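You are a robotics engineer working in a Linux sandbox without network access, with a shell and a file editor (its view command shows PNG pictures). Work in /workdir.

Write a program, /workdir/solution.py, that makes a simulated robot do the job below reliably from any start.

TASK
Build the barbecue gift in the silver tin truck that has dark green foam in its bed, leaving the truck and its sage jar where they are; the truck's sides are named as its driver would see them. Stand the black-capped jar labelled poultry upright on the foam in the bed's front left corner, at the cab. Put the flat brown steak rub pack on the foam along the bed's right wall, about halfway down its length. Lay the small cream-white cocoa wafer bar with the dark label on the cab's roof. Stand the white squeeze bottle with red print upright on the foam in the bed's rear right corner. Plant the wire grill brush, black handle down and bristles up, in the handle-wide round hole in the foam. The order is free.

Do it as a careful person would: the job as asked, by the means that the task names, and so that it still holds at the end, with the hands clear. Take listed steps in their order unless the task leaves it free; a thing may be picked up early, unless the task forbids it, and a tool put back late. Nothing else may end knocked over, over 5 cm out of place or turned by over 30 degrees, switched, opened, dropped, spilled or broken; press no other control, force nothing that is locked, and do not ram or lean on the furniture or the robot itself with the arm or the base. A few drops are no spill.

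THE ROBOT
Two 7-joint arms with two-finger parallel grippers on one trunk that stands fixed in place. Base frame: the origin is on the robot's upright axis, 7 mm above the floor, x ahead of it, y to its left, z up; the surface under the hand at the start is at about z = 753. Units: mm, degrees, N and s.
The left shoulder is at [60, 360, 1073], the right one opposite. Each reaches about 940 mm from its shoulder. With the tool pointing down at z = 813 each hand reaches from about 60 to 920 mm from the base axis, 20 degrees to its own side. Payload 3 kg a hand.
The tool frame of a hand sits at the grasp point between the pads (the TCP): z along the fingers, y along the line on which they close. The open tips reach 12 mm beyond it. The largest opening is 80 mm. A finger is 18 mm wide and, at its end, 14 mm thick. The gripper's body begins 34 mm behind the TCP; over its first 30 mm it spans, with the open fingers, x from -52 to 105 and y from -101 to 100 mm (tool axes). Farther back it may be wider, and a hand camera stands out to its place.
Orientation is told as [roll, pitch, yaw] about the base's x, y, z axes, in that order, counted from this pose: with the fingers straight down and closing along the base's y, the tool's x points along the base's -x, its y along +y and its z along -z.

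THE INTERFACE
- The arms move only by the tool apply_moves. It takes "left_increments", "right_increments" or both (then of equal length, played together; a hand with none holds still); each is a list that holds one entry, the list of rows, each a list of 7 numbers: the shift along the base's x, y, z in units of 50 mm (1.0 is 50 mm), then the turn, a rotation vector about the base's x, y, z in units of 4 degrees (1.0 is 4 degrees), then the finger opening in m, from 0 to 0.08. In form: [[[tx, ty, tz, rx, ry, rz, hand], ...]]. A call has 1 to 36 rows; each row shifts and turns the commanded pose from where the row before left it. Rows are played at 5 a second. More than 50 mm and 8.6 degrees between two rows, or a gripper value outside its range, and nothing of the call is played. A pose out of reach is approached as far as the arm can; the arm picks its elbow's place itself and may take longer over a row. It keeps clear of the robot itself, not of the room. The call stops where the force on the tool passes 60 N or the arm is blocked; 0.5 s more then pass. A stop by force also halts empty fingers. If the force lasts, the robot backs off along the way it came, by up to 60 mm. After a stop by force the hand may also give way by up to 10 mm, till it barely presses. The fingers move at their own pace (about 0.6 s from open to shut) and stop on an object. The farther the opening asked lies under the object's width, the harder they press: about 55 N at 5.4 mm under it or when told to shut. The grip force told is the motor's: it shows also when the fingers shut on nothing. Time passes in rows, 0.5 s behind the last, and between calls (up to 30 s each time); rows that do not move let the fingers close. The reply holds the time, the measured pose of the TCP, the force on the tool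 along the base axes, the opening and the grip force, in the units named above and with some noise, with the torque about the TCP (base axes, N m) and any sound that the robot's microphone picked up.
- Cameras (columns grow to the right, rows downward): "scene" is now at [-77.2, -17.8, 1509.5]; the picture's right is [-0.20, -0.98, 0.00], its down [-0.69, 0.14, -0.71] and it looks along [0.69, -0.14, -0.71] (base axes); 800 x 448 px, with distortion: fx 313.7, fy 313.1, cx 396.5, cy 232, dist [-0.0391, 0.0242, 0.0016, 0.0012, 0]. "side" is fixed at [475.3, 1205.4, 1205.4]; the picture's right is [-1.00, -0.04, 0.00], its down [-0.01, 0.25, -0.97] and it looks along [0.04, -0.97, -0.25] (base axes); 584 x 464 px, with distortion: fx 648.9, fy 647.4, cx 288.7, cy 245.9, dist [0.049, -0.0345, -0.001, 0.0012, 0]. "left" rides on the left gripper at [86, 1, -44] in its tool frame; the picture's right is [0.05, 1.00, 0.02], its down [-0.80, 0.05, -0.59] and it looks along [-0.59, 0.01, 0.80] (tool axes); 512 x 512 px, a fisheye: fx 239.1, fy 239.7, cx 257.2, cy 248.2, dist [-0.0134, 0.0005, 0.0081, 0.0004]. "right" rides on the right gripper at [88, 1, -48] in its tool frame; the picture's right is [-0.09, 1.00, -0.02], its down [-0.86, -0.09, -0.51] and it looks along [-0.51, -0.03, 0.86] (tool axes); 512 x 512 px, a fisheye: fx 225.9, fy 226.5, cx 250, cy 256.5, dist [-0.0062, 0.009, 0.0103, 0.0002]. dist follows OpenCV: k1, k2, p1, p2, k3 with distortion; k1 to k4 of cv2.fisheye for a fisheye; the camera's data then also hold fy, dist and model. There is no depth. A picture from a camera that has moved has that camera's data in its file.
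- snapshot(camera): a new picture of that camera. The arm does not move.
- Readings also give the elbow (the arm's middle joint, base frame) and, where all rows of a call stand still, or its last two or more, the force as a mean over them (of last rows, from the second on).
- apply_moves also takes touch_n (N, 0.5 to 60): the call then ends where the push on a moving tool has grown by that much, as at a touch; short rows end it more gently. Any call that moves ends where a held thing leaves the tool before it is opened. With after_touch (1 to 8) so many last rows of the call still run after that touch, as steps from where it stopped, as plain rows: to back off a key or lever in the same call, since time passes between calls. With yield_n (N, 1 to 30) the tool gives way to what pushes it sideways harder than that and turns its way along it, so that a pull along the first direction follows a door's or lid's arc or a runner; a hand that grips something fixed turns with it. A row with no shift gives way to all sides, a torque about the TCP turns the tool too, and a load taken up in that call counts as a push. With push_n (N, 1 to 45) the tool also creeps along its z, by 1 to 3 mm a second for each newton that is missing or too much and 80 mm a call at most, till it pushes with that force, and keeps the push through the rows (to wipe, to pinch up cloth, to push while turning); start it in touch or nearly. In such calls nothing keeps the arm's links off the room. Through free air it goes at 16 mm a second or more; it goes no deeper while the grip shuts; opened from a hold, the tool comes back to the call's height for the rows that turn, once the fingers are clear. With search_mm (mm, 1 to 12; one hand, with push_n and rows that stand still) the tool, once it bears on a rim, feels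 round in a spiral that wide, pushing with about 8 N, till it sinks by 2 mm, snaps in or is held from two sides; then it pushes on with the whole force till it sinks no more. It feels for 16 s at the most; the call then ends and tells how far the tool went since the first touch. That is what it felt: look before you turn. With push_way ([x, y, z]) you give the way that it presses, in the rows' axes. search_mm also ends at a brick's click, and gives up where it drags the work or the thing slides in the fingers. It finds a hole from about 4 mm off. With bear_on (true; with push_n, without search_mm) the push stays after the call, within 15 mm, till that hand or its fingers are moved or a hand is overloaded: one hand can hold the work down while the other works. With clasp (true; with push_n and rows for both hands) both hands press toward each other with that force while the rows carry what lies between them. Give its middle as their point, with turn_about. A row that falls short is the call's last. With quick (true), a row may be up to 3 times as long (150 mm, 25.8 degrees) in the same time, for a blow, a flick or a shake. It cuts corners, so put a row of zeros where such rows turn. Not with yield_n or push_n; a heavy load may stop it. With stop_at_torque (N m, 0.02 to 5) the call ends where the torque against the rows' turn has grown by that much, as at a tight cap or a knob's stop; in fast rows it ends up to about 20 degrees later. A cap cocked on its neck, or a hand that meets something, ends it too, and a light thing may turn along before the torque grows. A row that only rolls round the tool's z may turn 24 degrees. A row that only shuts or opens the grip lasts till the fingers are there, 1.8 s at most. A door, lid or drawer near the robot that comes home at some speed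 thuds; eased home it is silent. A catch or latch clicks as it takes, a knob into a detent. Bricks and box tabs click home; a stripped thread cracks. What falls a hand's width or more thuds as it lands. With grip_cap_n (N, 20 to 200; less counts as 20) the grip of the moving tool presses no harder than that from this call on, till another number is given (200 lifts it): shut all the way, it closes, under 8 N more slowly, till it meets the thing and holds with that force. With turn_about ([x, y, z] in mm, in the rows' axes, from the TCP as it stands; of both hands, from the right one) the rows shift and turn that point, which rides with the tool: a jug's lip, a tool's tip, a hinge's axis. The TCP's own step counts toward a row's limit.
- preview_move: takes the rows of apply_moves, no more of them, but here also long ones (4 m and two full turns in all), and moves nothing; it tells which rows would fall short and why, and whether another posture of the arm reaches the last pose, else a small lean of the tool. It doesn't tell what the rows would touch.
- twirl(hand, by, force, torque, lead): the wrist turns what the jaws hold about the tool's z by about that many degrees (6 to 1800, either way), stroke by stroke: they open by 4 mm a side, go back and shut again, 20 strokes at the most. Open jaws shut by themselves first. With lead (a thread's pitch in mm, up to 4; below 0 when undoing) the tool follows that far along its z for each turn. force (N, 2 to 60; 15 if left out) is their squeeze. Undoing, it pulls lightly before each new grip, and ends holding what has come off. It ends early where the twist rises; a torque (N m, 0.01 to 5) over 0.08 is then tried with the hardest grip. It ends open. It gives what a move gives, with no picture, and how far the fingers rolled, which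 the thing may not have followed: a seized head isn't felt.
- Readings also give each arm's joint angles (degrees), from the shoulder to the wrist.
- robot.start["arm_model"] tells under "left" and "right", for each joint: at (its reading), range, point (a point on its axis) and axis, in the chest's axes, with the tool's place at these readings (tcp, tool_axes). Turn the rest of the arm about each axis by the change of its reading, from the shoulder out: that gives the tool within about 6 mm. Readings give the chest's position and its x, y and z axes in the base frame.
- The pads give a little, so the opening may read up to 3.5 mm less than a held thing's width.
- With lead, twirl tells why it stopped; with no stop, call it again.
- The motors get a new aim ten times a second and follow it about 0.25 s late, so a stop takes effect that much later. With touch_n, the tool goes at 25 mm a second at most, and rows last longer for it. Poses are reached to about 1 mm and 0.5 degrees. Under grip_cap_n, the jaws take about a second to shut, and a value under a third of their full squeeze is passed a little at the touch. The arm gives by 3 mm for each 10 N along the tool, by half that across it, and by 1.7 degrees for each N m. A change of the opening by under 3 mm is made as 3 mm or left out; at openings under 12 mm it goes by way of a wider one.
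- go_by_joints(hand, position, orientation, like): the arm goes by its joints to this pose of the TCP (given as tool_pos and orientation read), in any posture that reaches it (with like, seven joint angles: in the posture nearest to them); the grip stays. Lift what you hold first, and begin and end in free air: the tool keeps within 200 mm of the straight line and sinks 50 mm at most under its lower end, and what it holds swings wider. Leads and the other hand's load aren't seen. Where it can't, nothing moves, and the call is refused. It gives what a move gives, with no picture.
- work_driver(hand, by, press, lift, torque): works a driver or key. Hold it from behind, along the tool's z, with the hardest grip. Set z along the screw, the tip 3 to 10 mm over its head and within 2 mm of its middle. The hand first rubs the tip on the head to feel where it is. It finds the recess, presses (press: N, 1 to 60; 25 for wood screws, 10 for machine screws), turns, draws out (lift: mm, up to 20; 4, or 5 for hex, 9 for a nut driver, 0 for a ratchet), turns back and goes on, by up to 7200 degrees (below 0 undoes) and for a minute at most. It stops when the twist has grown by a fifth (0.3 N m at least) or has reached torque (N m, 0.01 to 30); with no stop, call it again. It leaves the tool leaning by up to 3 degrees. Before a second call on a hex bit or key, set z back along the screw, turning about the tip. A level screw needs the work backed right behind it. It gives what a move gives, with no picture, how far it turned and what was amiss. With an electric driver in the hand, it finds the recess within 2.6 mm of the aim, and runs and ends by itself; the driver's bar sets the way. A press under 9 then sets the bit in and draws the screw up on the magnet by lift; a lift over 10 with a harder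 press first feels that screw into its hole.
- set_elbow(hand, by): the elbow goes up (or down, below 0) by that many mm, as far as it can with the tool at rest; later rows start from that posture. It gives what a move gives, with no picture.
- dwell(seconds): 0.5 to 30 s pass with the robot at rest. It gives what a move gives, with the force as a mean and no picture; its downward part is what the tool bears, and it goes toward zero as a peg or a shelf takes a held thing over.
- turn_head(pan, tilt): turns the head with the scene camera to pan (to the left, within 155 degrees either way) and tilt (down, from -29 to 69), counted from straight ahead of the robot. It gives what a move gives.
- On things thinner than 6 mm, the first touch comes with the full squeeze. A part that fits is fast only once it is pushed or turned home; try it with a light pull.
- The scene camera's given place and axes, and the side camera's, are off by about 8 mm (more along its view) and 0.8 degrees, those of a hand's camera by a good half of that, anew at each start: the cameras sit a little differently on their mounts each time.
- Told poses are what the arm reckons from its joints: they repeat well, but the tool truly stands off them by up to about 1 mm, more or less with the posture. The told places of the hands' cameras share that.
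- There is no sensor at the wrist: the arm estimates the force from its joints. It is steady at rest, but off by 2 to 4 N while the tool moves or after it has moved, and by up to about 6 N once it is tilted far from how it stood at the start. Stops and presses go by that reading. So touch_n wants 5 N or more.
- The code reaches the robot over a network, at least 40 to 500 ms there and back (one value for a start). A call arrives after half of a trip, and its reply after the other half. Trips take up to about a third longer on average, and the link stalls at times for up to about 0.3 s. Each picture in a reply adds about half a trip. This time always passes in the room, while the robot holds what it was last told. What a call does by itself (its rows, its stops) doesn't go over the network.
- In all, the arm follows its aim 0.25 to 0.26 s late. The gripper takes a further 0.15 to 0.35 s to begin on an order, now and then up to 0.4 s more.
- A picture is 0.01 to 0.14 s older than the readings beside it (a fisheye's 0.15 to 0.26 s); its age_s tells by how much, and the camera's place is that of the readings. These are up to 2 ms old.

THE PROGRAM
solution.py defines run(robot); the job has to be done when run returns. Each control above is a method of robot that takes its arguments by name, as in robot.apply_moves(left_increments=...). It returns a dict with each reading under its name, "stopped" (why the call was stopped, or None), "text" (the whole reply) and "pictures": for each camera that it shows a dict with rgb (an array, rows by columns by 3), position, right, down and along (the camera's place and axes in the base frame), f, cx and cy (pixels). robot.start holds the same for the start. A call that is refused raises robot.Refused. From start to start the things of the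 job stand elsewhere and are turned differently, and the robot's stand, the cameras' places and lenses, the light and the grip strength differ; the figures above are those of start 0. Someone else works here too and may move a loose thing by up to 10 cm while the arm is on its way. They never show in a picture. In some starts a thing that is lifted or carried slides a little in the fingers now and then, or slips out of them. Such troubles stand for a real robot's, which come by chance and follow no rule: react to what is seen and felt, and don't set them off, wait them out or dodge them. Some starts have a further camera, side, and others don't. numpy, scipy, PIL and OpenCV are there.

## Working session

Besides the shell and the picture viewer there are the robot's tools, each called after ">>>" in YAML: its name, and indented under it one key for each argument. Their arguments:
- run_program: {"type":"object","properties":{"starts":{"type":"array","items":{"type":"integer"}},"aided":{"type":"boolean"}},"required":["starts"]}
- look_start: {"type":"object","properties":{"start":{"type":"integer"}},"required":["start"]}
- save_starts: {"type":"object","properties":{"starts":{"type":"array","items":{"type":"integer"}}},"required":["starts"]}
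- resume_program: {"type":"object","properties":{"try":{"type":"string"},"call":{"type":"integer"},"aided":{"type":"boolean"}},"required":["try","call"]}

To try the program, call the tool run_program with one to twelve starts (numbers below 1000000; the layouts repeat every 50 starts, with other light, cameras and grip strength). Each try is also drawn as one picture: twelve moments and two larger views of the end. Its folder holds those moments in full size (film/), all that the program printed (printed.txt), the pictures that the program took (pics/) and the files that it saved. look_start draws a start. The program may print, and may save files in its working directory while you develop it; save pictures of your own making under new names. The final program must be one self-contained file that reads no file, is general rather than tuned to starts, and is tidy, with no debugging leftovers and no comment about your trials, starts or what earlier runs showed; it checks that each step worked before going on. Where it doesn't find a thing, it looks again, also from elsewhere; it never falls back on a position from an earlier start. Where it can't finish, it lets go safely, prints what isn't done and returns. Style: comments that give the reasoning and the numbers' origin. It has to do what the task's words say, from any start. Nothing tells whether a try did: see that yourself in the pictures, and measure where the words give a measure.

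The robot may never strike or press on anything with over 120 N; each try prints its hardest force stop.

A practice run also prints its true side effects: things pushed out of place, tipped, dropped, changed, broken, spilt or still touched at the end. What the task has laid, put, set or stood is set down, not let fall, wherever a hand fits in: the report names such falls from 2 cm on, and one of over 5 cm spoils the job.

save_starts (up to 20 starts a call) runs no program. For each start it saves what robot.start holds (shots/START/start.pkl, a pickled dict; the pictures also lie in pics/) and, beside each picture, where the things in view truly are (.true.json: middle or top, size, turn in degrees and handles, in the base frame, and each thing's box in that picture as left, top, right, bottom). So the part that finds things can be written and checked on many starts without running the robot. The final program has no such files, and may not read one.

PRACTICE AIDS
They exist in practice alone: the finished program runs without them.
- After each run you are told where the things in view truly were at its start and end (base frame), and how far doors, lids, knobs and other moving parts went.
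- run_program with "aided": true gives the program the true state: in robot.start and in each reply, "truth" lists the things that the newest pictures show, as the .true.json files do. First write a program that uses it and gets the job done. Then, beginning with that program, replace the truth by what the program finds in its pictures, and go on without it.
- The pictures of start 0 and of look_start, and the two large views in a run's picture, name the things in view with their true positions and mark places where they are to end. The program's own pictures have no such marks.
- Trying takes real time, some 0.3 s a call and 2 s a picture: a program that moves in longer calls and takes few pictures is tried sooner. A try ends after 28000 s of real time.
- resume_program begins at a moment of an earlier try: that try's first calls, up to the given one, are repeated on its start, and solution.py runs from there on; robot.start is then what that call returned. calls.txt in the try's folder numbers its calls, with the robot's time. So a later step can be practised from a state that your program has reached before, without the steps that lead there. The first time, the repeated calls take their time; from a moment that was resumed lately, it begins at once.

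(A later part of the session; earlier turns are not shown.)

```bash
cd /workdir && cat src/d_arm.py src/e_plan.py
```

```text
from c_sight import *
# ----------------------------------------------------------------------------------------------
# Kinematics
# ----------------------------------------------------------------------------------------------

class Chain:
    """One arm's joints, from robot.start["arm_model"]. Works on many postures at once."""

    def __init__(self, start, side):
        model = start["arm_model"][side]
        chest = pose(np.array(start["chest axes"]).T, start["chest position"])
        self.home = np.array(model["at"])
        self.low, self.high = np.array(model["range"]).T
        self.points = apply(chest, model["point"])
        self.axes = unit(np.array(model["axis"]) @ chest[:3, :3].T)
        self.tool = chest @ pose(np.array(model["tool_axes"]).T, model["tcp"])
        self.shoulder = self.points[1]
        self.sign = np.sign(self.axes[0, 2])        # the two arms count as mirror images

    def forward(self, postures):
        """The tool's pose, and a point and the direction of each joint's axis."""
        count = len(postures)
        frame = np.tile(np.eye(4), (count, 1, 1))
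        points, axes = np.empty((count, 7, 3)), np.empty((count, 7, 3))
        for k, (point, axis) in enumerate(zip(self.points, self.axes)):
            points[:, k] = frame[:, :3, :3] @ point + frame[:, :3, 3]
            axes[:, k] = frame[:, :3, :3] @ axis
            angle = np.radians(postures[:, k] - self.home[k])[:, None, None]
            cross = np.cross(np.eye(3), axis)
            step = np.tile(np.eye(4), (count, 1, 1))
            step[:, :3, :3] += np.sin(angle) * cross + (1 - np.cos(angle)) * (cross @ cross)
            step[:, :3, 3] = point - step[:, :3, :3] @ point
            frame = frame @ step
        return frame @ self.tool, points, axes

    def solve(self, goals, seeds, rounds=60, margin=4.0):
        """Damped least squares from each seed. Gives the postures and which of them arrived."""
        postures = np.array(seeds, float)
        for _ in range(rounds):
            tool, points, axes = self.forward(postures)
            # 200 mm, the hand's length, weighs as much as one radian.
            shift = (goals[..., :3, 3] - tool[:, :3, 3]) / 200
            twist = Rotation.from_matrix(goals[..., :3, :3] @ tool[:, :3, :3].transpose(0, 2, 1))
            error = np.hstack([shift, twist.as_rotvec()])
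            size = np.linalg.norm(error, axis=1)
            if size.max() < 1e-3:
                break
            error *= np.minimum(1, 0.5 / (size + 1e-9))[:, None]
            effect = np.concatenate([np.cross(axes, tool[:, None, :3, 3] - points) / 200, axes], 2)
            for _ in range(2):      # the second pass leaves out the joints that are at a limit
                normal = effect.transpose(0, 2, 1) @ effect + 0.003 * np.eye(6)
                step = np.degrees((effect @ np.linalg.solve(normal, error[..., None]))[..., 0])
                free = (postures + step > self.low + margin) & (postures + step < self.high - margin)
                effect = effect * free[..., None]
            postures = np.clip(postures + step, self.low + margin, self.high - margin)
        return postures, size < 4e-3

    def seeds(self, goal):
        """Postures to search from: the elbow up or to either side, the wrist every way round."""
        bearing = self.sign * heading(goal[:3, 3] - self.shoulder)
        seeds = np.array([[bearing + swing, 35, -swing, 115, wrist, 25, -45]
                          for swing in (-45, 0, 45) for wrist in (-130, -65, 0, 65, 130)], float)
        rest = self.forward(seeds)[0][:, :3, :3].transpose(0, 2, 1) @ goal[:3, :3]
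        roll = np.degrees(np.arctan2(rest[:, 1, 0] - rest[:, 0, 1], rest[:, 0, 0] + rest[:, 1, 1]))
        seeds[:, 6] = np.clip(-45 + self.sign * roll, self.low[6] + 5, self.high[6] - 5)
        return seeds

    def strain(self, postures):
        """A cost that grows near a joint's limit, with a straight arm and with a sunken elbow."""
        slack = np.minimum(postures - self.low, self.high - postures)
        slack[:, 3] = np.minimum(slack[:, 3] + 10, postures[:, 3] - 30)     # straight at 27 degrees
        hinge = self.forward(postures)[2][:, 3]
        return (np.maximum(0, 1 - slack / 30) ** 2).sum(1) * 8 + 1.5 * hinge[:, 2] ** 2

    def balls(self, postures):
        """Spheres round the upper arm, the forearm and the wrist, whose motor stands out sideways."""
        _, points, axes = self.forward(postures)
        shoulder, elbow, wrist = points[:, 1], points[:, 3], points[:, 5]
        centres = [shoulder + k * (elbow - shoulder) for k in (0.6, 1.0)]
        centres += [elbow + k * (wrist - elbow) for k in (0.25, 0.5, 0.75, 1.0)]
        centres += [wrist - 70 * axes[:, 5], wrist - 70 * axes[:, 5] + 0.25 * (elbow - wrist)]
        return np.stack(centres, 1), np.array([90, 110, 90, 80, 70, 60, 62, 55])


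def hand_balls(opening):
    """Points and spheres on the hand, in the tool's frame.

    The fingers and the body's span are as specified; the body's taper, the box on its back and
    the camera on its stalk are measured in a picture of the hand.
    """
    gap = opening / 2
    balls = [(x, side * (gap + out), z, 0) for side in (-1, 1) for x in (-9, 9)
             for out, z in ((0, 12), (14, 12), (14, -8), (26, -24))]
    outline = [(0, -34)] + [(side * x, z) for side in (-1, 1)
                            for x, z in ((17, -35), (20, -47), (22, -63), (24, -85), (25, -108))]
    balls += [(x, y, z, 0) for x, z in outline for y in np.linspace(-101, 101, 15)]
    balls += [(0, y, z, 0) for y in (-101, 101) for z in (-55, -80, -105)]
    balls += [(x, y, z, 0) for x in (-52, -35) for y in (-18, 0, 18) for z in (-45, -64, -83)]
    balls += [(92, 0, -66, 25), (65, 0, -82, 10), (42, 0, -92, 10), (0, 60, -130, 35), (0, -75, -122, 25)]
    balls += [(0, 0, z, 50) for z in (-140, -175, -210, -245)]
    balls = np.array(balls, float)
    return balls[:, :3], balls[:, 3]


def carried(tools, points):
    """Points of the tool's frame at each of several tool poses."""
    return points @ tools[:, :3, :3].transpose(0, 2, 1) + tools[:, None, :3, 3]


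# ----------------------------------------------------------------------------------------------
# Driving an arm
# ----------------------------------------------------------------------------------------------

def rows_between(start, goal, pace):
    """A straight move as rows of a shift and a rotation vector: `pace` mm and 5 degrees at most."""
    shift = goal[:3, 3] - start[:3, 3]
    twist = Rotation.from_matrix(goal[:3, :3] @ start[:3, :3].T).as_rotvec(degrees=True)
    count = int(max(np.linalg.norm(shift) / pace, np.linalg.norm(twist) / 5)) + 1
    return [np.r_[shift, twist] / count] * count


class Arm:
    def __init__(self, robot, side, readings):
        self.robot, self.side, self.readings = robot, side, readings
        self.chain = Chain(robot.start, side)
        self.mount = Mount()
        self.asked_opening = 80.0
        self.held = None        # the thing in the fingers ...
        self.hold = None        # ... and its pose in the tool's frame

    def reading(self, name):
        return np.array(self.readings[f"{self.side}_{name}"], float)

    @property
    def tool(self):
        return pose(turn("xyz", self.reading("orientation")) @ TOOL_DOWN, self.reading("tool_pos"))

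    @property
    def posture(self):
        return self.reading("joint angles")

    @property
    def opening(self):
        return float(self.reading("opening"))

    def grips(self, thing):
        """The pads give by up to 3.5 mm, and a hollow thing by as much again."""
        return -8 < self.opening - thing.width < 4 and self.reading("grasp_force") > 8

    def call(self, control, **arguments):
        reply = getattr(self.robot, control)(**arguments)
        self.readings.update(reply)
        if self.held and not self.grips(self.held):
            raise Setback(f"the {self.held.name} slipped out of the fingers")
        return reply["stopped"]

    def play(self, rows, **options):
        """Plays rows in mm and degrees; tells why they were stopped, if they were."""
        rows = [[*map(float, row / np.array([50, 50, 50, 4, 4, 4])), self.asked_opening / 1000] for row in rows]
        for k in range(0, len(rows), 36):
            stopped = self.call("apply_moves", **{self.side + "_increments": [rows[k:k + 36]]}, **options)
            if stopped:
                return stopped
        return None

    def feel(self, goal, force=10, pace=5):
        """A slow straight move that ends at a touch; tells whether there was one."""
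        return bool(self.play(rows_between(self.tool, goal, pace), touch_n=force))

    def slide(self, goal, pace=12):
        """A straight move through free air."""
        stopped = self.play(rows_between(self.tool, goal, pace))
        if stopped:
            raise Setback(stopped)

    def settle(self, goal):
        """A move ends about 1 mm off its aim; further ones take that out."""
        for _ in range(4):
            self.slide(goal, 4)
            if np.linalg.norm((self.tool - goal)[:2, 3]) < 0.35:
                return

    def swing(self, posture):
        """A move by the joints; where the robot refuses it, rows trace the same way of the tool."""
        tools = self.chain.forward(np.linspace(self.posture, posture, 9))[0]
        angles = Rotation.from_matrix(tools[-1, :3, :3] @ TOOL_DOWN).as_euler("xyz", degrees=True)
        try:
            stopped = self.call("go_by_joints", hand=self.side, position=tools[-1, :3, 3].tolist(),
                                orientation=angles.tolist(), like=posture.tolist())
        except self.robot.Refused:
            stopped = self.play([row for a, b in zip(tools, tools[1:]) for row in rows_between(a, b, 25)])
        if stopped:
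            raise Setback(stopped)

    def fingers(self, opening, **options):
        self.held, self.asked_opening = None, float(opening)
        self.play(np.zeros((3, 6)), **options)

    def view(self, reply):
        return View(reply["pictures"][self.side], self.tool, self.opening, self.mount)

    def look(self):
        self.call("dwell", seconds=0.5)     # a fisheye's picture is up to 0.26 s older than its pose
        return self.view(self.robot.snapshot(camera=self.side))
from d_arm import *
# ----------------------------------------------------------------------------------------------
# Planning
# ----------------------------------------------------------------------------------------------

TALLEST = 220       # the bottle
# The most that each joint turns in one move: little enough for go_by_joints to stay on a straight line.
STRIDE = np.array([45, 35, 45, 45, 60, 50, 100])


def lamp_gap(points):
    """The distance to the corner of the room behind the right shoulder, where a ring lamp stands.

    The ring leans towards the table. The arms stay before a plane of that slant, and away from the
    pole, with some 150 mm to spare for how the robot stands.
    """
    ring = (points - [-190, -390, 1405]) @ [0.44, 0.58, -0.68]
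    return np.minimum(ring, Box((-900, 130), (-1500, -720), (0, 2500)).distance(points))


class Station:
    """A tool pose at which a thing is taken or let go, with the ways in and out."""

    def __init__(self, where, tool, clear, above):
        self.where = where      # the thing's pose, spun to suit the grip
        self.tool = tool
        self.clear = clear      # where the empty hand comes from or goes to
        self.above = above      # where the loaded hand comes from or goes to
        self.cost = 0.0
        self.posture = None     # at `above`


Move = collections.namedtuple("Move", "cost arm thing take give")


class Planner:
    """Knows what stands where, and finds grips, postures and paths that keep clear of it."""

    def __init__(self, arms, things, table):
        self.arms, self.things, self.table = arms, things, table
        self.clutter = None

    def known(self, *but):
        return [thing for thing in self.things if thing.pose is not None and thing not in but]

    def in_truck(self, where):
        return self.things[0].distance(where[:3, 3]) < 10

    def gaps(self, points, without=None):
        """The distance from points to the nearest thing other than `without`."""
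        if self.clutter is None:        # nothing is known yet
            return points[..., 2] - self.table - TALLEST
        return np.min([obstacle.distance(points) for obstacle in [self.clutter, *self.known(without)]], 0)

    def hand_gap(self, tools, opening, without=None):
        points, radii = hand_balls(opening)
        points = carried(tools, points)
        over_table = points[..., 2] - self.table
        over_table[:, :16] += 20        # only the fingers may come down to the table
        return (np.minimum(self.gaps(points, without), over_table) - radii).min(1)

    def arm_gap(self, arm, postures):
        """How far the arm's links keep from the things, the room and the rest of the robot."""
        centres, radii = arm.chain.balls(postures)
        gaps = self.gaps(centres, arm.held), centres[..., 2] - self.table, lamp_gap(centres)
        gap = (np.min(gaps, 0) - radii).min(1)
        # The hand as three spheres, against the other arm and both arms' columns.
        hand, hand_radii = np.array([[30, 0, -60], [0, 0, -120], [0, 0, -220]]), [95, 100, 70]
        centres = np.hstack([centres[:, 4:], carried(arm.chain.forward(postures)[0], hand)])
        radii = np.r_[radii[4:], hand_radii]
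        for other in self.arms:
            column = Cylinder(60, (0, other.chain.shoulder[2] + 40), other.chain.shoulder[:2])
            gap = np.minimum(gap, (column.distance(centres) - radii).min(1))
            if other is not arm:
                theirs, sizes = other.chain.balls(other.posture[None])
                theirs, sizes = np.vstack([theirs[0], apply(other.tool, hand)]), np.r_[sizes, hand_radii]
                between = np.linalg.norm(centres[:, :, None] - theirs, axis=-1) - sizes
                gap = np.minimum(gap, (between.min(2) - radii).min(1))
        return gap

    def load_gap(self, arm, tools):
        """How far the hand and what it holds keep from the table and the other things."""
        gap = self.hand_gap(tools, arm.opening, arm.held)
        if arm.held:
            points = carried(tools, apply(arm.hold, arm.held.skin()))
            gap = np.minimum(gap, np.minimum(self.gaps(points, arm.held), points[..., 2] - self.table).min(1))
        return gap

    def whole_gap(self, arm, postures):
        # The links' spheres have 20 mm of room in them already.
        return np.minimum(self.arm_gap(arm, postures) + 20, self.load_gap(arm, arm.chain.forward(postures)[0]))

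    def postures_at(self, arm, tool, like=None):
        """The clear postures for a tool pose, the easiest to get to first; or only the one near `like`."""
        seeds = np.vstack([arm.posture, arm.chain.seeds(tool)]) if like is None else [like]
        postures, arrived = arm.chain.solve(tool, seeds)
        postures = postures[arrived & (self.whole_gap(arm, postures) > 0) & (self.arm_gap(arm, postures) > 5)]
        return postures[np.argsort(arm.chain.strain(postures) + np.abs(postures - arm.posture).sum(1) / 150)]

    def paths(self, arm, start, target):
        """Ways between two postures: the joints' straight line, then raised and bent ones, then detours.

        A load goes round what is in its way rather than over it, so that it would not fall far.
        """
        shares = np.linspace(0, 1, max(5, int((np.abs(target - start) / STRIDE).max()) + 3))
        line = straight = start + shares[:, None] * (target - start)
        tools = arm.chain.forward(line)[0]
        lowest = carried(tools, apply(arm.hold, arm.held.skin()) if arm.held else np.zeros((1, 3)))[..., 2].min(1)
        if not arm.held or lowest.max() < lowest[[0, -1]].max() + 25:
            yield [start, target]
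        first, last = tools[[0, -1], :3, 3]
        overhang, aside = tools[:, 2, 3] - lowest, unit(np.cross(last - first, UP))
        bends = [(0, 0.5), *itertools.product((-60, 60, -120, 120, -190, 190, -270, 270), (0.25, 0.5, 0.75))]
        shapes = itertools.product((0, 25, 50, 85, 130, 190, 260, 330), bends if arm.held else bends[:1])
        for rise, (bend, peak) in sorted(shapes, key=lambda shape: shape[0] + abs(shape[1][0]) / 5):
            tools[:, :3, 3] = first + np.outer(shares, last - first)
            tools[:, :3, 3] += np.outer(np.interp(shares, [0, peak, 1], [0, bend, 0]), aside)
            level = min(lowest[[0, -1]].min() + rise, self.table + TALLEST + 180 - overhang.max())
            tools[:, 2, 3] = overhang + np.maximum(np.interp(shares, [0, 1], lowest[[0, -1]]), level)
            if self.load_gap(arm, tools[1:-1]).min() > 10:
                line = arm.chain.solve(tools, straight, 30)[0]
                yield [start, *line, target]
        swerves = np.random.default_rng(0).normal(size=(80, 7)) * np.linspace(0.15, 0.6, 80)[:, None] * STRIDE
        for via in np.clip((line[0] + line[-1]) / 2 + swerves, arm.chain.low + 8, arm.chain.high - 8):
            yield [start, line[0], via, line[-1], target]

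    def path(self, arm, target):
        """Postures that lead clear of everything to the target, or None."""
        ends = self.whole_gap(arm, np.array([arm.posture, target]))
        for corners in self.paths(arm, arm.posture, target):
            knots = corners[:1]
            for corner in corners[1:]:
                strides = (np.abs(corner - knots[-1]) / STRIDE).max()
                if strides > 0.005:
                    knots += list(np.linspace(knots[-1], corner, int(strides) + 2)[1:])
            fine = np.vstack([np.linspace(a, b, 16) for a, b in zip(knots, knots[1:])] + [target])
            places = arm.chain.forward(fine)[0][:, :3, 3]
            # 30 mm of room on the way; near an end that has less, most of what that end has.
            need = np.min([np.full(len(fine), 30.0)] + [
                min(gap, 0.75 * gap) - 1 + 0.1 * np.linalg.norm(places - place, axis=1)
                for gap, place in zip(ends, places[[0, -1]])], 0)
            if all((self.whole_gap(arm, fine[::step]) >= need[::step]).all() for step in (6, 1)):
                return knots[1:]
        return None

    def route(self, arm, tool, like=None):
        """Postures that lead the hand to a pose, or None."""
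        paths = (self.path(arm, posture) for posture in self.postures_at(arm, tool, like)[:5])
        return next((knots for knots in paths if knots is not None), None)

    def stations(self, arm, thing, where, grip, opening, rise):
        """The ways for this arm to hold the thing at the pose `where` with this grip, the best first."""
        found = []
        for spin in thing.spins():
            tool = where @ spin @ grip
            if tool[2, 2] > 0.1:
                continue
            exits = []
            for way in (-tool[:3, 2], unit(0.5 * where[:3, 2] - tool[:3, 2])):
                steps = [shifted(tool, k * rise * UP) for k in (0.15, 0.3, 0.6, 1)]
                steps += [shifted(tool, k * way) for k in (0, 8, 20, 40, 60)]
                exits.append((self.hand_gap(np.array(steps), opening, thing).min() - len(exits), steps[-1]))
            gap, clear = max(exits, key=merit_of)
            if gap > 0.8:
                found.append((tool, clear, shifted(tool, rise * UP), where @ spin, 3 * max(0, 1 - gap / 18) ** 2))
        if not found:
            return []
        seeds = [arm.chain.seeds(entry[0]) for entry in found]
        owner = np.repeat(np.arange(len(found)), len(seeds[0]))
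        postures = np.vstack(seeds)
        cost = np.array([entry[4] for entry in found], float)[owner]
        for k in range(3):
            goals = np.array([entry[k] for entry in found])[owner]
            postures, good = arm.chain.solve(goals, postures, margin=6 if k else 10)
            good &= (self.arm_gap(arm, postures) > 12) & (postures[:, 3] > 34)
            cost += arm.chain.strain(postures) / 3
            owner, postures, cost = owner[good], postures[good], cost[good]
            if not len(owner):
                return []
        stations = []
        for k in np.argsort(cost)[:60]:
            stations.append(Station(found[owner[k]][3], *found[owner[k]][:3]))
            stations[-1].cost, stations[-1].posture = cost[k], postures[k]
        return stations

    def takes(self, arm, thing, source, grip):
        return self.stations(arm, thing, source, grip, thing.gape, 45)

    def gives(self, arm, thing, goal, grip):
        """Into the truck, a thing comes with its foot 20 mm over the cab's roof."""
        rise = max(30, self.table + ROOF + 20 - goal[2, 3]) if self.in_truck(goal) else 45
        return self.stations(arm, thing, goal, grip, thing.width + thing.play, rise)

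    def transfer(self, arm, thing, source, goal):
        """The best move by which the arm brings the thing from one pose to another; its cost may be infinite."""
        best = Move(np.inf, arm, thing, None, None)
        for rank, grip in enumerate(thing.grips):
            takes = self.takes(arm, thing, source, grip) if best.cost > 0.4 * rank + 1 else []
            for take, give in itertools.product(takes, self.gives(arm, thing, goal, grip) if takes else []):
                cost = 0.4 * rank + take.cost + 1.5 * give.cost + np.abs(take.posture - give.posture).sum() / 300
                if cost < best.cost:
                    best = Move(cost, arm, thing, take, give)
        return best

    def free_spots(self, thing, near, count, pitch):
        """Places on the bare table, away from the other things, the nearest first."""
        spots = self.clutter.ground[self.clutter.elbow_room > 40]
        spots = spots[np.min([other.distance(spots + 20 * UP) for other in self.known(thing)], 0) > 60]
        for _ in range(count):
            if len(spots):
                spot = spots[np.linalg.norm(spots - near, axis=1).argmin()]
                yield spot
                spots = spots[np.linalg.norm(spots - spot, axis=1) > pitch]

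    def stages(self, thing, near, rests):
        """Poses in which the thing can be left on the table for a while."""
        for rest in rests:
            rest = shifted(rest, apply(rest, thing.middle) * [-1, -1, 0])
            for spot in self.free_spots(thing, near, 16, 70):
                for yaw in (180, 90, -90, 0) if thing.has_heading(rest) else [0]:
                    stage = pose(turn("z", heading(spot - self.arms[0].chain.shoulder) + yaw), spot) @ rest
                    points = apply(stage, thing.skin())
                    if self.gaps(points, thing).min() > 25 and np.median(self.clutter.room_at(points)) > 30:
                        yield stage
```

```bash
cd /workdir && cat src/f_job.py
```

```text
from e_plan import *
# ----------------------------------------------------------------------------------------------
# The job
# ----------------------------------------------------------------------------------------------

TABLE = 760         # about the height that the task gives; the truck's fit tells it exactly
OVERHEAD = 280      # the hands' height over the table while they look for things

HANDY = (480, 60)   # a place on the table where both arms work with ease
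EASY = 14           # a move that costs less keeps every joint well inside its range

# Hand poses (x, y, heading, tilt) from which the cameras see all the table in reach, each part of
# it from several sides.
ROUND_OF_LOOKS = {"right": [(500, -130, 110, 10), (680, -330, -20, 0), (510, -480, -90, 10)],
                  "left": [(700, 200, 170, 5), (660, -20, 90, 25), (420, 60, 20, 30), (500, 480, 10, 25)]}
OUT_OF_THE_WAY = {"right": (480, -740, -100, 10), "left": ROUND_OF_LOOKS["left"][-1]}

SLIDE = 16          # a thing can have slid down by nearly a finger's width and still be held
# Where to try the brush, whose rounded end finds the hole from some 1.5 mm off.
PECKS = np.vstack([np.zeros(3), circle(2.3, 0, 6), circle(4.4, 0, 11)])
TRIES = 7           # for each thing


class Job:
    def __init__(self, robot):
        self.robot = robot
        readings = dict(robot.start)
        self.left, self.right = self.arms = [Arm(robot, side, readings) for side in ("left", "right")]
        self.truck, self.jar = Truck(), Jar()
        # The low things first: the tall ones would be in the hand's way.
        self.gifts = [Bar(), Pack(), self.jar, Bottle(), Brush()]
        self.planner = Planner(self.arms, [self.truck, *self.gifts], TABLE)
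        self.views = [arm.view(robot.start) for arm in self.arms]

    # --- Getting about -------------------------------------------------------------------------

    def go(self, arm, tool, like=None):
        """Brings the hand to a pose through free air; tells whether there was a way."""
        knots = self.planner.route(arm, tool, like)
        for knot in knots or []:
            arm.swing(knot)
        return knots is not None

    def must_go(self, arm, tool, like=None):
        if not self.go(arm, tool, like):
            raise Setback("no clear way for the arm")

    def overhead(self, x, y, towards, tilt):
        return pose(leaning(towards, tilt), (x, y, self.planner.table + OVERHEAD))

    def park(self, arm):
        tool = self.overhead(*OUT_OF_THE_WAY[arm.side])
        if apart(arm.tool, tool)[0] > 25:
            self.must_go(arm, tool)

    def make_way(self, arm):
        self.park(self.right if arm is self.left else self.left)

    def nearest_arm(self, place):
        """The left one does what it can reach with ease, since it is the nearer to the truck."""
        return self.left if np.linalg.norm((place - self.left.chain.shoulder)[:2]) < 760 or place[1] > -100 \
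            else self.right

    # --- Looking -------------------------------------------------------------------------------

    def look_at(self, arm, place, headings, count, height):
        """Pictures of a place from the first `count` headings that the arm can get to."""
        views = []
        for towards in headings:
            # With this tilt the camera is 70 mm short of the place, which shows ahead of the fingers.
            tool = pose(leaning(towards, 38), (*place[:2], self.planner.table + height))
            if len(views) < count and self.go(arm, shifted(tool, turn("z", towards) @ [-110, 0, 0])):
                views.append(arm.look())
        return views

    def look_round(self):
        views = []
        for arm in (self.right, self.left):
            self.make_way(arm)
            views += [arm.look() for spot in ROUND_OF_LOOKS[arm.side] if self.go(arm, self.overhead(*spot))]
        return views

    def look_into_truck(self, count):
        self.make_way(self.left)
        headings = heading(self.truck.pose[:3, 0]) + np.array([-130, -70, -20, -100, -160, -45])
        is_low = self.planner.clutter is not None and not any(g.placed for g in self.gifts[3:])
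        return self.look_at(self.left, self.truck.place, headings, count, 200 if is_low else OVERHEAD - 15)

    def sightings(self, thing, survey, rests, **limits):
        return survey.sightings(thing, self.planner.known(thing), rests, **limits)

    def survey(self):
        """Calibrates the cameras and finds the truck, the table's height and all that is on it."""
        planner = self.planner
        self.views += self.look_round()
        calibrate(self.views)
        found = self.sightings(self.truck, Survey(self.views, planner.table), self.truck.rests)
        if not found:
            raise Setback("no truck in sight")
        self.truck.pose = found[0][1]
        self.views += self.look_into_truck(3)
        calibrate(self.views)
        self.truck.pose = fit(self.truck, self.truck.pose, self.views, (5, 5, 5, 0, 0, 3))[0]
        planner.table = self.truck.pose[2, 3]
        survey = Survey(self.views, planner.table)
        jars = []
        for thing in self.gifts[::-1]:      # the tall things first: they hide the others
            found = self.sightings(thing, survey, thing.rests[:1], count=7)
            if isinstance(thing, Jar):
                jars = [Jar(where) for _, where in found]
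                planner.things += jars
            elif found:
                thing.pose = found[0][1]
            else:
                thing.astray = True
        planner.clutter = Clutter(survey, planner.known())

    def choose_jar(self):
        """Reads the labels of the black-capped jars, the nearest first, till one says Poultry."""
        jars = [jar for jar in self.planner.known() if isinstance(jar, Jar)]
        candidates = []
        for jar in sorted(jars, key=lambda jar: np.linalg.norm(jar.place - self.left.chain.shoulder)):
            reading = self.read_label(jar)
            if reading > 0.03:
                break
            if reading > -0.08:
                candidates.append(jar)
        else:
            if len(jars) < len(LABELS):     # one of them has been overlooked
                overlooked = Jar()
                self.search(overlooked)
                self.planner.things.append(overlooked)
                return self.choose_jar()
            if len(candidates) != 1:
                raise Setback("no jar reads Poultry")
            jar = candidates[0]             # its label can't be seen, but the others' say something else
        self.planner.things.remove(jar)
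        self.jar.pose = jar.pose

    def read_label(self, jar):
        arm = self.nearest_arm(jar.place)
        self.make_way(arm)
        views, reading = [], 0.0
        while len(views) < 3:
            bearing = label_bearing(jar, self.views + views)
            # With the fingers down before the jar, the camera looks at its label from between them.
            tools = (pose(leaning(bearing + aside, 0), jar.pose[:3, 3] + turn("z", bearing + aside) @ [out, 0, up])
                     for out, up in ((50, 95), (35, 125), (40, 175)) for aside in (0, 20, -20))
            if not any(self.planner.hand_gap(tool[None], arm.opening)[0] > 12 and self.go(arm, tool) for tool in tools):
                break
            views.append(arm.look())
            self.follow(jar, views[-1])
            reading = reads_poultry(jar, views[-1])
            seen_from = (views[-1].eye - jar.place) * [1, 1, 0]
            if angle_between(seen_from, turn("z", label_bearing(jar, self.views + views))[:, 0]) < 25:
                break
        return reading

    def follow(self, thing, view):
        """Refines a thing's pose by a near picture, and makes sure that no one has moved it."""
        screens = self.planner.known(thing)
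        merit, where = judge(thing, thing.pose, [view], screens)
        for offset in np.vstack([circle(9, 0, 8), circle(20, 0, 14)]):
            rival = judge(thing, shifted(thing.pose, offset), [view], screens)
            if rival[0] > merit + 0.06:
                merit, where = rival
        if merit > 0.8 * thing.least_merit and np.linalg.norm(apply(where, thing.middle) - thing.place) < 8:
            thing.pose = where
        else:
            thing.doubt()

    def search(self, thing):
        """Looks for a thing round its last place, then all over the table."""
        found = [] if thing.pose is None else self.search_near(thing, thing.place)
        if not found:
            far = self.sightings(thing, Survey(self.look_round(), self.planner.table), thing.rests, count=7)
            found = next(filter(None, (self.search_near(thing, apply(where, thing.middle)) for _, where in far[:3])), [])
        if not found:
            if thing is not self.truck:
                thing.pose, thing.astray = None, False
            raise Setback(f"the {thing.name} is nowhere to be seen")
        unmoved = thing.pose is not None and np.linalg.norm(apply(found[0][1], thing.middle) - thing.place) < 5
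        thing.false_alarms = thing.false_alarms + 1 if unmoved else 0
        self.relocate(thing, found[0][1])

    def relocate(self, thing, where):
        for gift in self.gifts:
            if gift.placed and thing is self.truck:
                gift.pose = where @ inverse(thing.pose) @ gift.pose
        thing.pose, thing.astray, thing.placed = where, False, False

    def search_near(self, thing, place):
        arm = self.nearest_arm(place)
        self.make_way(arm)
        headings = heading(place - arm.chain.shoulder) + np.array([-80, 0, 80, -40, 40, 130, -130])
        views = self.look_at(arm, place, headings, 3, OVERHEAD - 15)
        survey = Survey(views, self.planner.table, place, (520, 520))
        return views and self.sightings(thing, survey, thing.rests, reach=260)

    def truck_in(self, views):
        """The truck's pose by pictures that show enough of it: 100 pixels of its lines."""
        truck, screens = self.truck, self.planner.known(self.truck)
        if sum(edges_near(view, truck, truck.pose, 2, screens, False)[4].sum() for view in views) < 100:
            return truck.pose
        where, edged = fit(truck, truck.pose, views, (8, 8, 0, 0, 0, 3), screens, reaches=(9, 7, 5, 3, 2, 2))
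        if edged < 0.62:        # chance puts an edge under half of them
            truck.doubt()
            return truck.pose
        return where

    def inspect(self):
        """Takes the truck's pose anew, since it rolls at a light touch, and checks what has been put in it."""
        views = self.look_into_truck(2)
        self.relocate(self.truck, self.truck_in(views))
        for thing in self.gifts:
            if thing.placed and not thing.confirmed:
                screens = self.planner.known(thing)
                # Half of a thing's outline stands out from the truck; where it is missing, a third seems to.
                thing.confirmed = fit(thing, thing.pose, views, (4, 4, 0, 2, 2, 5), screens, on_table=False)[1] > 0.44
                fallen_out = not thing.confirmed and self.search_near(thing, thing.place)
                if fallen_out and self.truck.distance(apply(fallen_out[0][1], thing.middle)) > 5:
                    self.relocate(thing, fallen_out[0][1])
        self.truck.touched = False

    # --- Handling ------------------------------------------------------------------------------

    def plan(self, thing):
        """The next move: into the truck if one grip does it, else one on the table that makes it possible."""
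        planner, goal = self.planner, self.truck.pose @ thing.goal
        self.make_way(self.left)
        direct = self.if_reachable(planner.transfer(self.left, thing, thing.pose, goal))
        if abs(thing.pose[2, 2] - thing.rests[0][2, 2]) > 0.5 and abs(thing.pose[2, 2] - goal[2, 2]) > 0.5:
            # What has fallen over may come up askew, so it is stood on the table first, where it rights itself.
            direct = direct._replace(cost=np.inf)
        if direct.cost < EASY:
            return direct
        self.park(self.left)
        handy, limit = np.array([*HANDY, planner.table]), min(direct.cost - 3, 2 * EASY)
        for move in self.table_moves(thing, planner.stages(thing, handy, thing.rests), limit):
            if planner.transfer(self.left, thing, move.give.where, goal).cost < limit:
                return move
        if direct.take:
            return direct
        for other in sorted(set(planner.known(thing)) & set(self.gifts), key=lambda g: g.distance(thing.place)):
            if not other.placed and other.distance(thing.place) < 160:      # it may be in the hand's way
                stages = (stage for stage in planner.stages(other, handy, other.rests)
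                          if np.linalg.norm(apply(stage, other.skin()) - thing.place, axis=1).min() > 170)
                for move in self.table_moves(other, stages, limit):
                    return move
        raise Setback("no grip reaches it")

    def if_reachable(self, move):
        if move.take and self.planner.route(move.arm, move.take.clear, move.take.posture) is None:
            return move._replace(cost=np.inf, take=None)
        return move

    def table_moves(self, thing, stages, limit):
        for stage in stages:
            moves = [self.planner.transfer(arm, thing, thing.pose, stage) for arm in self.arms]
            yield from (move for move in sorted(moves, key=merit_of)
                        if move.cost < limit and self.if_reachable(move).take)

    def pick_up(self, arm, thing, take):
        arm.fingers(thing.gape)
        planned = thing.pose
        if self.go(arm, shifted(take.clear, 100 * UP), take.posture):
            self.follow(thing, arm.look())
        self.must_go(arm, take.clear, take.posture)
        self.follow(thing, arm.look())
        change = thing.pose @ inverse(planned)
        tool = change @ take.tool
        arm.slide(change @ take.clear)
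        thing.astray = True
        if not arm.feel(tool) or apart(arm.tool, tool)[0] < 4:
            arm.fingers(0, grip_cap_n=thing.squeeze)
        if not arm.grips(thing):
            arm.fingers(thing.gape)
            arm.slide(change @ take.clear)
            raise Setback("the fingers missed it")
        hold = inverse(arm.tool) @ change @ take.where
        hold[1, 3] = 0      # the fingers have pushed it to their middle
        arm.held, arm.hold = thing, hold
        arm.slide(shifted(arm.tool, 45 * UP), pace=10)

    def bring_to_truck(self, arm, give):
        """Carries the thing low over the table to the last bare spot before the truck; tells whether it could."""
        planner = self.planner
        near = give.where[:3, 3] + 100 * unit((arm.tool - give.tool)[:3, 3])
        tools = (shifted(give.tool, spot + 50 * UP - give.where[:3, 3])
                 for spot in planner.free_spots(arm.held, near, 40, 30))
        roomy = (tool for tool in tools if planner.load_gap(arm, tool[None])[0] > 30)
        return any(self.go(arm, tool, give.posture) for tool in itertools.islice(roomy, 6))

    def straighten(self, arm, give):
        """Measures how the brush has turned in the fingers while it was level, and allows for that.

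        The other things hang under the fingers, and so can only slide straight down.
        """
        merit, hold = fit_in_hand(arm.held, arm.hold, self.look_past_load(arm))
        if merit > 0.5:
            arm.hold = hold
        gives = self.planner.gives(arm, arm.held, give.where, inverse(arm.hold))
        if not gives:
            raise Setback("as the brush sits in the fingers, the hand doesn't fit in")
        return min(gives, key=lambda station: station.cost + np.abs(station.posture - arm.posture).sum() / 100)

    def look_past_load(self, arm):
        """A picture from the loaded hand, by which it makes sure that no one has moved the truck."""
        view = arm.look()
        arm.held.pose = arm.tool @ arm.hold
        if apart(self.truck_in([view]), self.truck.pose)[0] > 4:
            self.truck.doubt()
        return view

    def lower(self, arm, tool, recess):
        """Brings the held thing down till it is felt to stand; tells whether it does."""
        hover = shifted(tool, (recess + SLIDE) * UP)
        if arm.feel(hover) and arm.feel(hover):     # one touch may be the force's drift
            return False
        # 6 N is the least that the arm feels for sure; it takes more to slip over the hole's edge.
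        pecks, force = (PECKS, 14) if recess > SLIDE else (PECKS[:1], 6)
        for peck in pecks:
            arm.settle(shifted(hover, peck))
            if not arm.feel(at_height(arm.tool, tool[2, 3] - 9), force, pace=1.5):
                return False
            height = arm.tool[2, 3] - tool[2, 3]
            if height < SLIDE + recess / 6:
                return True
            hover = shifted(tool, (height + 6) * UP)
            arm.slide(shifted(arm.tool, 6 * UP))
        return False

    def put_down(self, arm, give):
        thing, in_truck = arm.held, self.planner.in_truck(give.where)
        if in_truck and self.bring_to_truck(arm, give) and isinstance(thing, Brush):
            give = self.straighten(arm, give)
        self.must_go(arm, give.above, give.posture)
        if in_truck:
            self.look_past_load(arm)
            self.truck.touched = True
        if not self.lower(arm, give.tool, thing.recess * in_truck):
            arm.slide(give.above)
            raise Setback("it didn't come to stand")
        thing.pose, thing.placed, thing.astray = give.where, in_truck, False
        arm.fingers(thing.width + thing.play)
        arm.slide(shifted(arm.tool, (give.clear - give.tool)[:3, 3]), pace=10)

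    def carry_out(self, move):
        arm = move.arm
        self.pick_up(arm, move.thing, move.take)
        try:
            self.put_down(arm, move.give)
        except Setback:
            if arm.held and arm.grips(arm.held):        # back it goes, so that the hand is free to look
                self.put_down(arm, move.take)
            raise

    def advance(self, thing):
        """Makes one move that brings the thing into the truck or nearer to that."""
        is_first = self.planner.clutter is None
        if is_first:
            self.survey()
        for other in self.planner.things:
            if other.astray:
                self.search(other)
        if self.jar.pose is None and (is_first or thing is self.jar):
            self.choose_jar()
        if thing.pose is None:
            self.search(thing)
        self.carry_out(self.plan(thing))

    def let_go(self, arm):
        """Empties a hand after a setback, and draws it back from where the thing has come down."""
        thing, arm.held, table = arm.held, None, self.planner.table
        arm.call("dwell", seconds=1)
        if arm.opening > 2.5:       # the fingers still have some part of it
            arm.feel(at_height(arm.tool, table + 15), force=8, pace=3)
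        thing.pose = arm.tool @ arm.hold
        thing.pose[2, 3] -= apply(thing.pose, thing.skin())[:, 2].min() - table
        arm.fingers(thing.gape)
        ways = np.array([shifted(arm.tool, 60 * unit(k * UP - arm.tool[:3, 2])) for k in (0, 0.5)] + [arm.tool])
        arm.feel(ways[self.planner.hand_gap(ways, arm.opening).argmax()])

    def attempt(self, step, *arguments):
        try:
            step(*arguments)
        except (Setback, self.robot.Refused) as setback:
            print(f"Setback: {setback}")
            for arm in self.arms:
                if arm.held:
                    self.attempt(self.let_go, arm)

    def run(self):
        for thing in self.gifts:
            for _ in range(TRIES):
                if not thing.placed:
                    self.attempt(self.advance, thing)
                for _ in range(3):
                    if self.truck.astray:
                        self.attempt(self.search, self.truck)
                    if self.truck.touched:
                        self.attempt(self.inspect)
        for arm in self.arms:
            self.attempt(self.park, arm)
        for thing in self.gifts:
            if not thing.placed:
                print(f"Not done: the {thing.name} is not in the truck.")
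            elif not thing.confirmed:
                print(f"Not certain: the {thing.name} was put in its place, but the pictures don't show it there.")


def run(robot):
    Job(robot).run()
```

```bash
cd /workdir && cat dev.py x_drop.py lg.sh fk.sh ed.py; ls runs | tail -20
```

```text
# ---- development harness (never part of the final file)
import pickle,sys,time,traceback
np.set_printoptions(linewidth=220,suppress=True)
SH=[]; G={'truth':{}}
def log(*a):
    with open('log.txt','a') as f: print('%6.1f'%G['job'].left.readings['t'],*a,file=f)
TN={'cocoa wafer bar':'cocoa candy bar'}
def truth_of(thing):
    for t in G.get('last') or []:
        if t['name']==TN.get(thing.name,thing.name): return t
def inhand(arm):
    t=arm.held and truth_of(arm.held)
    return 'inhand %s tilt %s'%(apply(inverse(arm.tool),t['centre']).round(1),t['tilt']) if t else ''
def err(thing):
    try:
        P=true_poses(list(G['truth'].values()))[thing.name]
        return 'err %s yaw %.1f'%((thing.place-apply(P,thing.middle)).round(1),(heading(thing.pose[:3,1])-heading(P[:3,1])+90)%180-90)
    except Exception as e: return 'at %s'%(None if thing.pose is None else thing.place.round())
def wrap(cls,name):
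    def deco(f):
        old=getattr(cls,name); setattr(cls,name,lambda *a,**k:f(old,*a,**k))
    return deco
def note(reply):
    G['last']=reply.get('truth')
    for t in G['last'] or []:
        n=t['name']; o=G['truth'].get(n)
        if o and 'centre' in t and n in('poultry jar','steak rub pack','cocoa candy bar','squeeze bottle','grill brush','tin gift truck','garlic jar','paprika jar'):
            d=np.subtract(t['centre'],o['centre'])
            if np.abs(d).max()>1.5 and not any(a.held and TN.get(a.held.name,a.held.name)==n for a in G['job'].arms): log('   TRUE MOVE',n,d,'tilt',t['tilt'])
        G['truth'][n]=t
@wrap(Arm,'call')
def _(old,arm,control,**k):
    try: return old(arm,control,**k)
    finally:
        r=arm.readings; note(r)
        if control!='dwell': log('   .',arm.side[0],[f.name for f in traceback.extract_stack() if f.name not in('_','<lambda>','play')][-1],arm.tool[:3,3].round(1),arm.posture.round().astype(int),'F',arm.reading('wrist_force'),'o',arm.opening,arm.reading('grasp_force'),(r['stopped'] or '')[:30],inhand(arm))
@wrap(Arm,'view')
def _(old,arm,reply):
    v=old(arm,reply)
    if 'job' in G: note(reply)
    tag=[f.name for f in traceback.extract_stack() if f.name not in('_','<lambda>','look','look_at','<listcomp>')][-1]+' '+G.get('thing','')
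    SH.append(dict(pic=reply['pictures'][arm.side],cam=arm.side,tag=tag,tool=arm.tool,open=arm.opening,truth=reply.get('truth'),hold=arm.hold if arm.held else None,held=arm.held and arm.held.name,error=arm.mount.error,
      poses=[(type(t).__name__,t.pose,t.placed) for t in G['job'].planner.things] if 'job' in G else None))
    if 'job' in G: log('  look',len(SH)-1,tag)
    return v
@wrap(Survey,'sightings')
def _(old,s,thing,*a,**k):
    keep=thing.least_merit; thing.least_merit=keep*0.6; r=old(s,thing,*a,**k); thing.least_merit=keep
    log('  sightings',thing.name,len(s.views),[(round(float(m),2),apply(w,thing.middle).round().tolist()) for m,w in r]); return [e for e in r if e[0]>keep]
@wrap(Job,'follow')
def _(old,job,thing,view):
    r=old(job,thing,view); log(' follow',thing.name,r,err(thing)); return r
@wrap(Job,'inspect')
def _(old,job):
    old(job); log(' INSPECT',err(job.truck),[int(t.confirmed) for t in job.gifts if t.placed])
_fit=fit
def fit(thing,*a,**k):
    r=_fit(thing,*a,**k)
    if sys._getframe(1).f_code.co_name in('inspect','truck_in'): log('  FIT',thing.name,len(a[1]),'%.2f'%r[1],np.round(apart(r[0],a[0]),1))
    return r
_rp=reads_poultry
def reads_poultry(*a):
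    r=_rp(*a); log(' LABEL %.2f'%r,a[0].place.round()); return r
@wrap(Job,'survey')
def _(old,job):
    old(job)
    for t in job.planner.things: log('SURVEY',t.name,err(t))
@wrap(Planner,'transfer')
def _(old,p,arm,thing,*a):
    t0=time.time(); r=old(p,arm,thing,*a); log('  transfer',arm.side,thing.name,round(r[0],1),r.take and '%.1f %.1f tilt %d az %d'%(r.take.cost,r.give.cost,round(angle_between(r.give.tool[:3,2],-UP)),round(heading(r.give.tool[:3,2])-heading(p.things[0].pose[:3,0]))),'%.1fs'%(time.time()-t0)); return r
@wrap(Job,'go')
def _(old,job,arm,tool,*a,**k):
    r=old(job,arm,tool,*a,**k)
    if not r: log('  NOWAY',arm.side,tool[:3,3].round(),len(job.planner.postures_at(arm,tool)),job.planner.hand_gap(tool[None],arm.opening,arm.held).round())
    return r
@wrap(Job,'advance')
def _(old,job,thing):
    G['thing']=thing.name; log('DELIVER',thing.name)
    try: return old(job,thing)
    except Setback as e: log('SETBACK',e); raise
_fih=fit_in_hand
def fit_in_hand(thing,hold,view):
    r=_fih(thing,hold,view); d=inverse(hold)@r[1]; t=truth_of(thing)
    log(' HOLD',thing.name,'e %.2f foot'%r[0],d[:3,3].round(1),'rot',Rotation.from_matrix(d[:3,:3]).as_rotvec(degrees=True).round(1),'tilt %.1f true'%angle_between((view.tool@r[1])[:3,2],UP),t and t['tilt']); return r
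def result(job):
    P=true_poses(list(G['truth'].values()))
    if 'truck' in P: print('RES',' '.join('%s %s/%s'%(t.name.split()[-1],(inverse(P['truck'])@P[t.name]-t.goal)[:3,3].round().astype(int).tolist(),G['truth'][TN.get(t.name,t.name)]['tilt']) for t in job.gifts if t.name in P))
def main(job): job.run()
def run(robot):
    G['job']=job=Job(robot); note(robot.start)
    try: main(job); result(job)
    except Exception: log(traceback.format_exc()); print(traceback.format_exc()[-200:])
    finally: pickle.dump(SH,open('shots.pkl','wb'))
DROPPED=set()
@wrap(Job,'put_down')
def _(old,job,arm,give):
    t=arm.held
    if t.name not in DROPPED and t in job.gifts[1:4]:
        DROPPED.add(t.name); rng=np.random.default_rng(int(abs(t.place[0]*10)))
        arm.slide(shifted(arm.tool,15*UP))
        for sgn in rng.permutation([-1,1]):
            g=arm.tool@pose(turn('y',sgn*32))
            if job.planner.load_gap(arm,g[None])[0]>10 and job.go(arm,g,arm.posture): break
        arm.held=None; arm.asked_opening=t.width+20; arm.play(np.zeros((5,6))); arm.asked_opening=0; log('DROP'); arm.held=t; arm.play(np.zeros((3,6)))
    return old(job,arm,give)
# lg.sh run_start from to [grep]
awk -v a=$2 -v b=$3 '$1>=a && $1<=b' runs/$1/log.txt | sed -E 's/\[[ 0-9-]+\] F/F/; s/  +/ /g; s/\[ /[/g; s/stopped in row ([0-9]+).*hand\)?:?/STOP\1/' | grep -E "${4:-.}" | cut -c1-170
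(OMP_NUM_THREADS=1 python3 ${1:-fake.py} 0 9 > v/f0.txt 2>&1 &  OMP_NUM_THREADS=1 python3 ${1:-fake.py} 10 19 > v/f1.txt 2>&1; wait); cat v/f0.txt v/f1.txt | uniq
import re
A,B,C,D,E,F=['src/%s.py'%n for n in 'a_camera b_things c_sight d_arm e_plan f_job'.split()]
def sub(f,a,b):
    s=open(f).read(); assert s.count(a)==1,(f,a,s.count(a)); open(f,'w').write(s.replace(a,b))
def redef(f,name,text):
    """replace a def (any indent) up to the next line of the same or lower indent"""
    s=open(f).read(); ms=list(re.finditer(r'^( *)def %s\('%name,s,flags=re.M)); assert len(ms)==1,(name,len(ms)); m=ms[0]; n=len(m.group(1))
    e=re.compile(r'\n+(?= {0,%d}\S)'%n).search(s,m.end()); end=e.start() if e else len(s)-1
    open(f,'w').write(s[:m.start()]+text.strip('\n')+s[end:] if text else s[:m.start()]+s[e.end():])
010_start2
010_start3
011_start2
012_start0
013_start0
013_start1
013_start2
013_start5
013_start53
013_start54
014_start0
014_start1
014_start18
014_start2
014_start5
014_start54
015_start3
015_start6
015_start7
015_start9
```

```bash
cd /workdir && grep -nE "DELIVER|SETBACK|DROP|HOLD|INSPECT|TRUE MOVE" runs/015_start3/log.txt | cut -c1-150
```

```text
1:   0.0 DELIVER cocoa wafer bar
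116: 196.3  INSPECT err [-0.2 -0.4  0.3] yaw -0.2 [1]
117: 196.3 DELIVER steak rub pack
135: 220.9    TRUE MOVE steak rub pack [  84.  -48. -106.] tilt 90
137: 220.9 DROP
139: 223.9 SETBACK the steak rub pack slipped out of the fingers
142: 230.6 DELIVER steak rub pack
447: 293.5    TRUE MOVE squeeze bottle [ -3.  -4. -69.] tilt 26
449: 293.5 DROP
451: 295.5 SETBACK the squeeze bottle slipped out of the fingers
454: 302.0 DELIVER steak rub pack
515: 467.5    TRUE MOVE squeeze bottle [-51.  31. -39.] tilt 75
517: 468.6    TRUE MOVE squeeze bottle [-11.   6. -21.] tilt 90
523: 472.9    TRUE MOVE steak rub pack [-25. -17.   0.] tilt 90
525: 475.0    TRUE MOVE squeeze bottle [1. 3. 0.] tilt 90
529: 477.3 SETBACK the fingers missed it
530: 477.3 DELIVER steak rub pack
555: 520.4 SETBACK the steak rub pack isn't where it was
556: 520.4 DELIVER steak rub pack
579: 560.0 SETBACK the steak rub pack isn't where it was
580: 560.0 DELIVER steak rub pack
623: 628.4 DELIVER steak rub pack
666: 696.4  INSPECT err [-0.2 -0.3  0.3] yaw -0.2 [1, 1]
667: 696.4 DELIVER poultry jar
683: 720.7    TRUE MOVE poultry jar [ 64.  63. -91.] tilt 90
685: 720.7 DROP
687: 722.7 SETBACK the poultry jar slipped out of the fingers
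690: 729.2 DELIVER poultry jar
738: 821.4 SETBACK the poultry jar is nowhere to be seen
739: 821.4 DELIVER poultry jar
795: 913.8 SETBACK the poultry jar is nowhere to be seen
796: 913.8 DELIVER poultry jar
891:1054.4 SETBACK the fingers missed it
892:1054.4 DELIVER poultry jar
922:1100.4 SETBACK the fingers missed it
923:1100.4 DELIVER poultry jar
953:1145.9 SETBACK the fingers missed it
954:1145.9 DELIVER poultry jar
984:1193.1 SETBACK the fingers missed it
985:1193.1 DELIVER squeeze bottle
1074:1219.5 SETBACK no grip reaches it
1075:1219.5 DELIVER squeeze bottle
1151:1219.5 SETBACK no grip reaches it
1152:1219.5 DELIVER squeeze bottle
1228:1219.5 SETBACK no grip reaches it
1229:1219.5 DELIVER squeeze bottle
1305:1219.5 SETBACK no grip reaches it
1306:1219.5 DELIVER squeeze bottle
1382:1219.5 SETBACK no grip reaches it
1383:1219.5 DELIVER squeeze bottle
1459:1219.5 SETBACK no grip reaches it
1460:1219.5 DELIVER squeeze bottle
1536:1219.5 SETBACK no grip reaches it
1537:1219.5 DELIVER grill brush
1558:1279.0  HOLD grill brush e 0.87 foot [-3.3 -1.  -0. ] rot [-0.1  0.7 -0. ] tilt 0.9 true 1
1571:1306.4    TRUE MOVE steak rub pack [-2.  2.  0.] tilt 0
1584:1323.8 SETBACK it didn't come to stand
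1592:1336.2  INSPECT err [-0.2 -0.4  0.3] yaw -0.4 [1, 1]
1593:1336.2 DELIVER grill brush
1613:1364.3  HOLD grill brush e 0.82 foot [-3.4 -0.7 -0. ] rot [-0.   0.7 -0. ] tilt 0.8 true 1
1625:1387.5    TRUE MOVE steak rub pack [ 1. -2.  0.] tilt 0
1628:1391.3    TRUE MOVE steak rub pack [-2.  1.  0.] tilt 0
1641:1408.6 SETBACK it didn't come to stand
1649:1420.3  INSPECT err [-0.3 -0.2  0.3] yaw 0.1 [1, 1]
1650:1420.3 DELIVER grill brush
1670:1448.2  HOLD grill brush e 0.87 foot [-2.9 -0.1 -0. ] rot [-0.2  0.6  0. ] tilt 0.8 true 1
1680:1470.0    TRUE MOVE steak rub pack [2. 1. 0.] tilt 0
1695:1490.6 SETBACK it didn't come to stand
1703:1502.3  INSPECT err [-0.7 -0.2  0.3] yaw -0.6 [1, 1]
1704:1502.3 DELIVER grill brush
1716:1520.8    TRUE MOVE grill brush [0. 2. 0.] tilt 91
1725:1530.2  HOLD grill brush e 0.85 foot [-2.9 -1.  -0. ] rot [-0.3  0.6 -0. ] tilt 0.9 true 1
1739:1557.6    TRUE MOVE steak rub pack [-1.  2.  0.] tilt 0
1750:1573.4 SETBACK it didn't come to stand
1758:1585.0  INSPECT err [-0.1 -0.1  0.3] yaw -0.7 [1, 1]
1759:1585.0 DELIVER grill brush
1779:1613.0  HOLD grill brush e 0.86 foot [-2.9 -0.9 -0. ] rot [-0.1  0.7 -0. ] tilt 0.7 true 1
1788:1633.4    TRUE MOVE steak rub pack [ 1. -2.  0.] tilt 0
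1791:1637.2    TRUE MOVE steak rub pack [-2.  2.  0.] tilt 0
1792:1637.2    TRUE MOVE tin gift truck [-2.  1.  0.] tilt 0
1806:1655.7 SETBACK it didn't come to stand
1814:1667.4  INSPECT err [-0.2 -0.1  0.3] yaw -0.1 [1, 1]
1815:1667.4 DELIVER grill brush
1835:1695.3  HOLD grill brush e 0.88 foot [-3.5 -1.5  0. ] rot [-0.3  0.9 -0. ] tilt 1.1 true 1
1856:1737.4 SETBACK it didn't come to stand
1864:1749.0  INSPECT err [-0.2 -0.4  0.3] yaw -0.0 [1, 1]
1865:1749.0 DELIVER grill brush
1885:1777.3  HOLD grill brush e 0.90 foot [-2.8 -0.3 -0. ] rot [-0.1  0.5 -0. ] tilt 0.7 true 1
1911:1823.2 SETBACK it didn't come to stand
1919:1834.9  INSPECT err [-0.1 -0.4  0.3] yaw -0.2 [1, 1]
```

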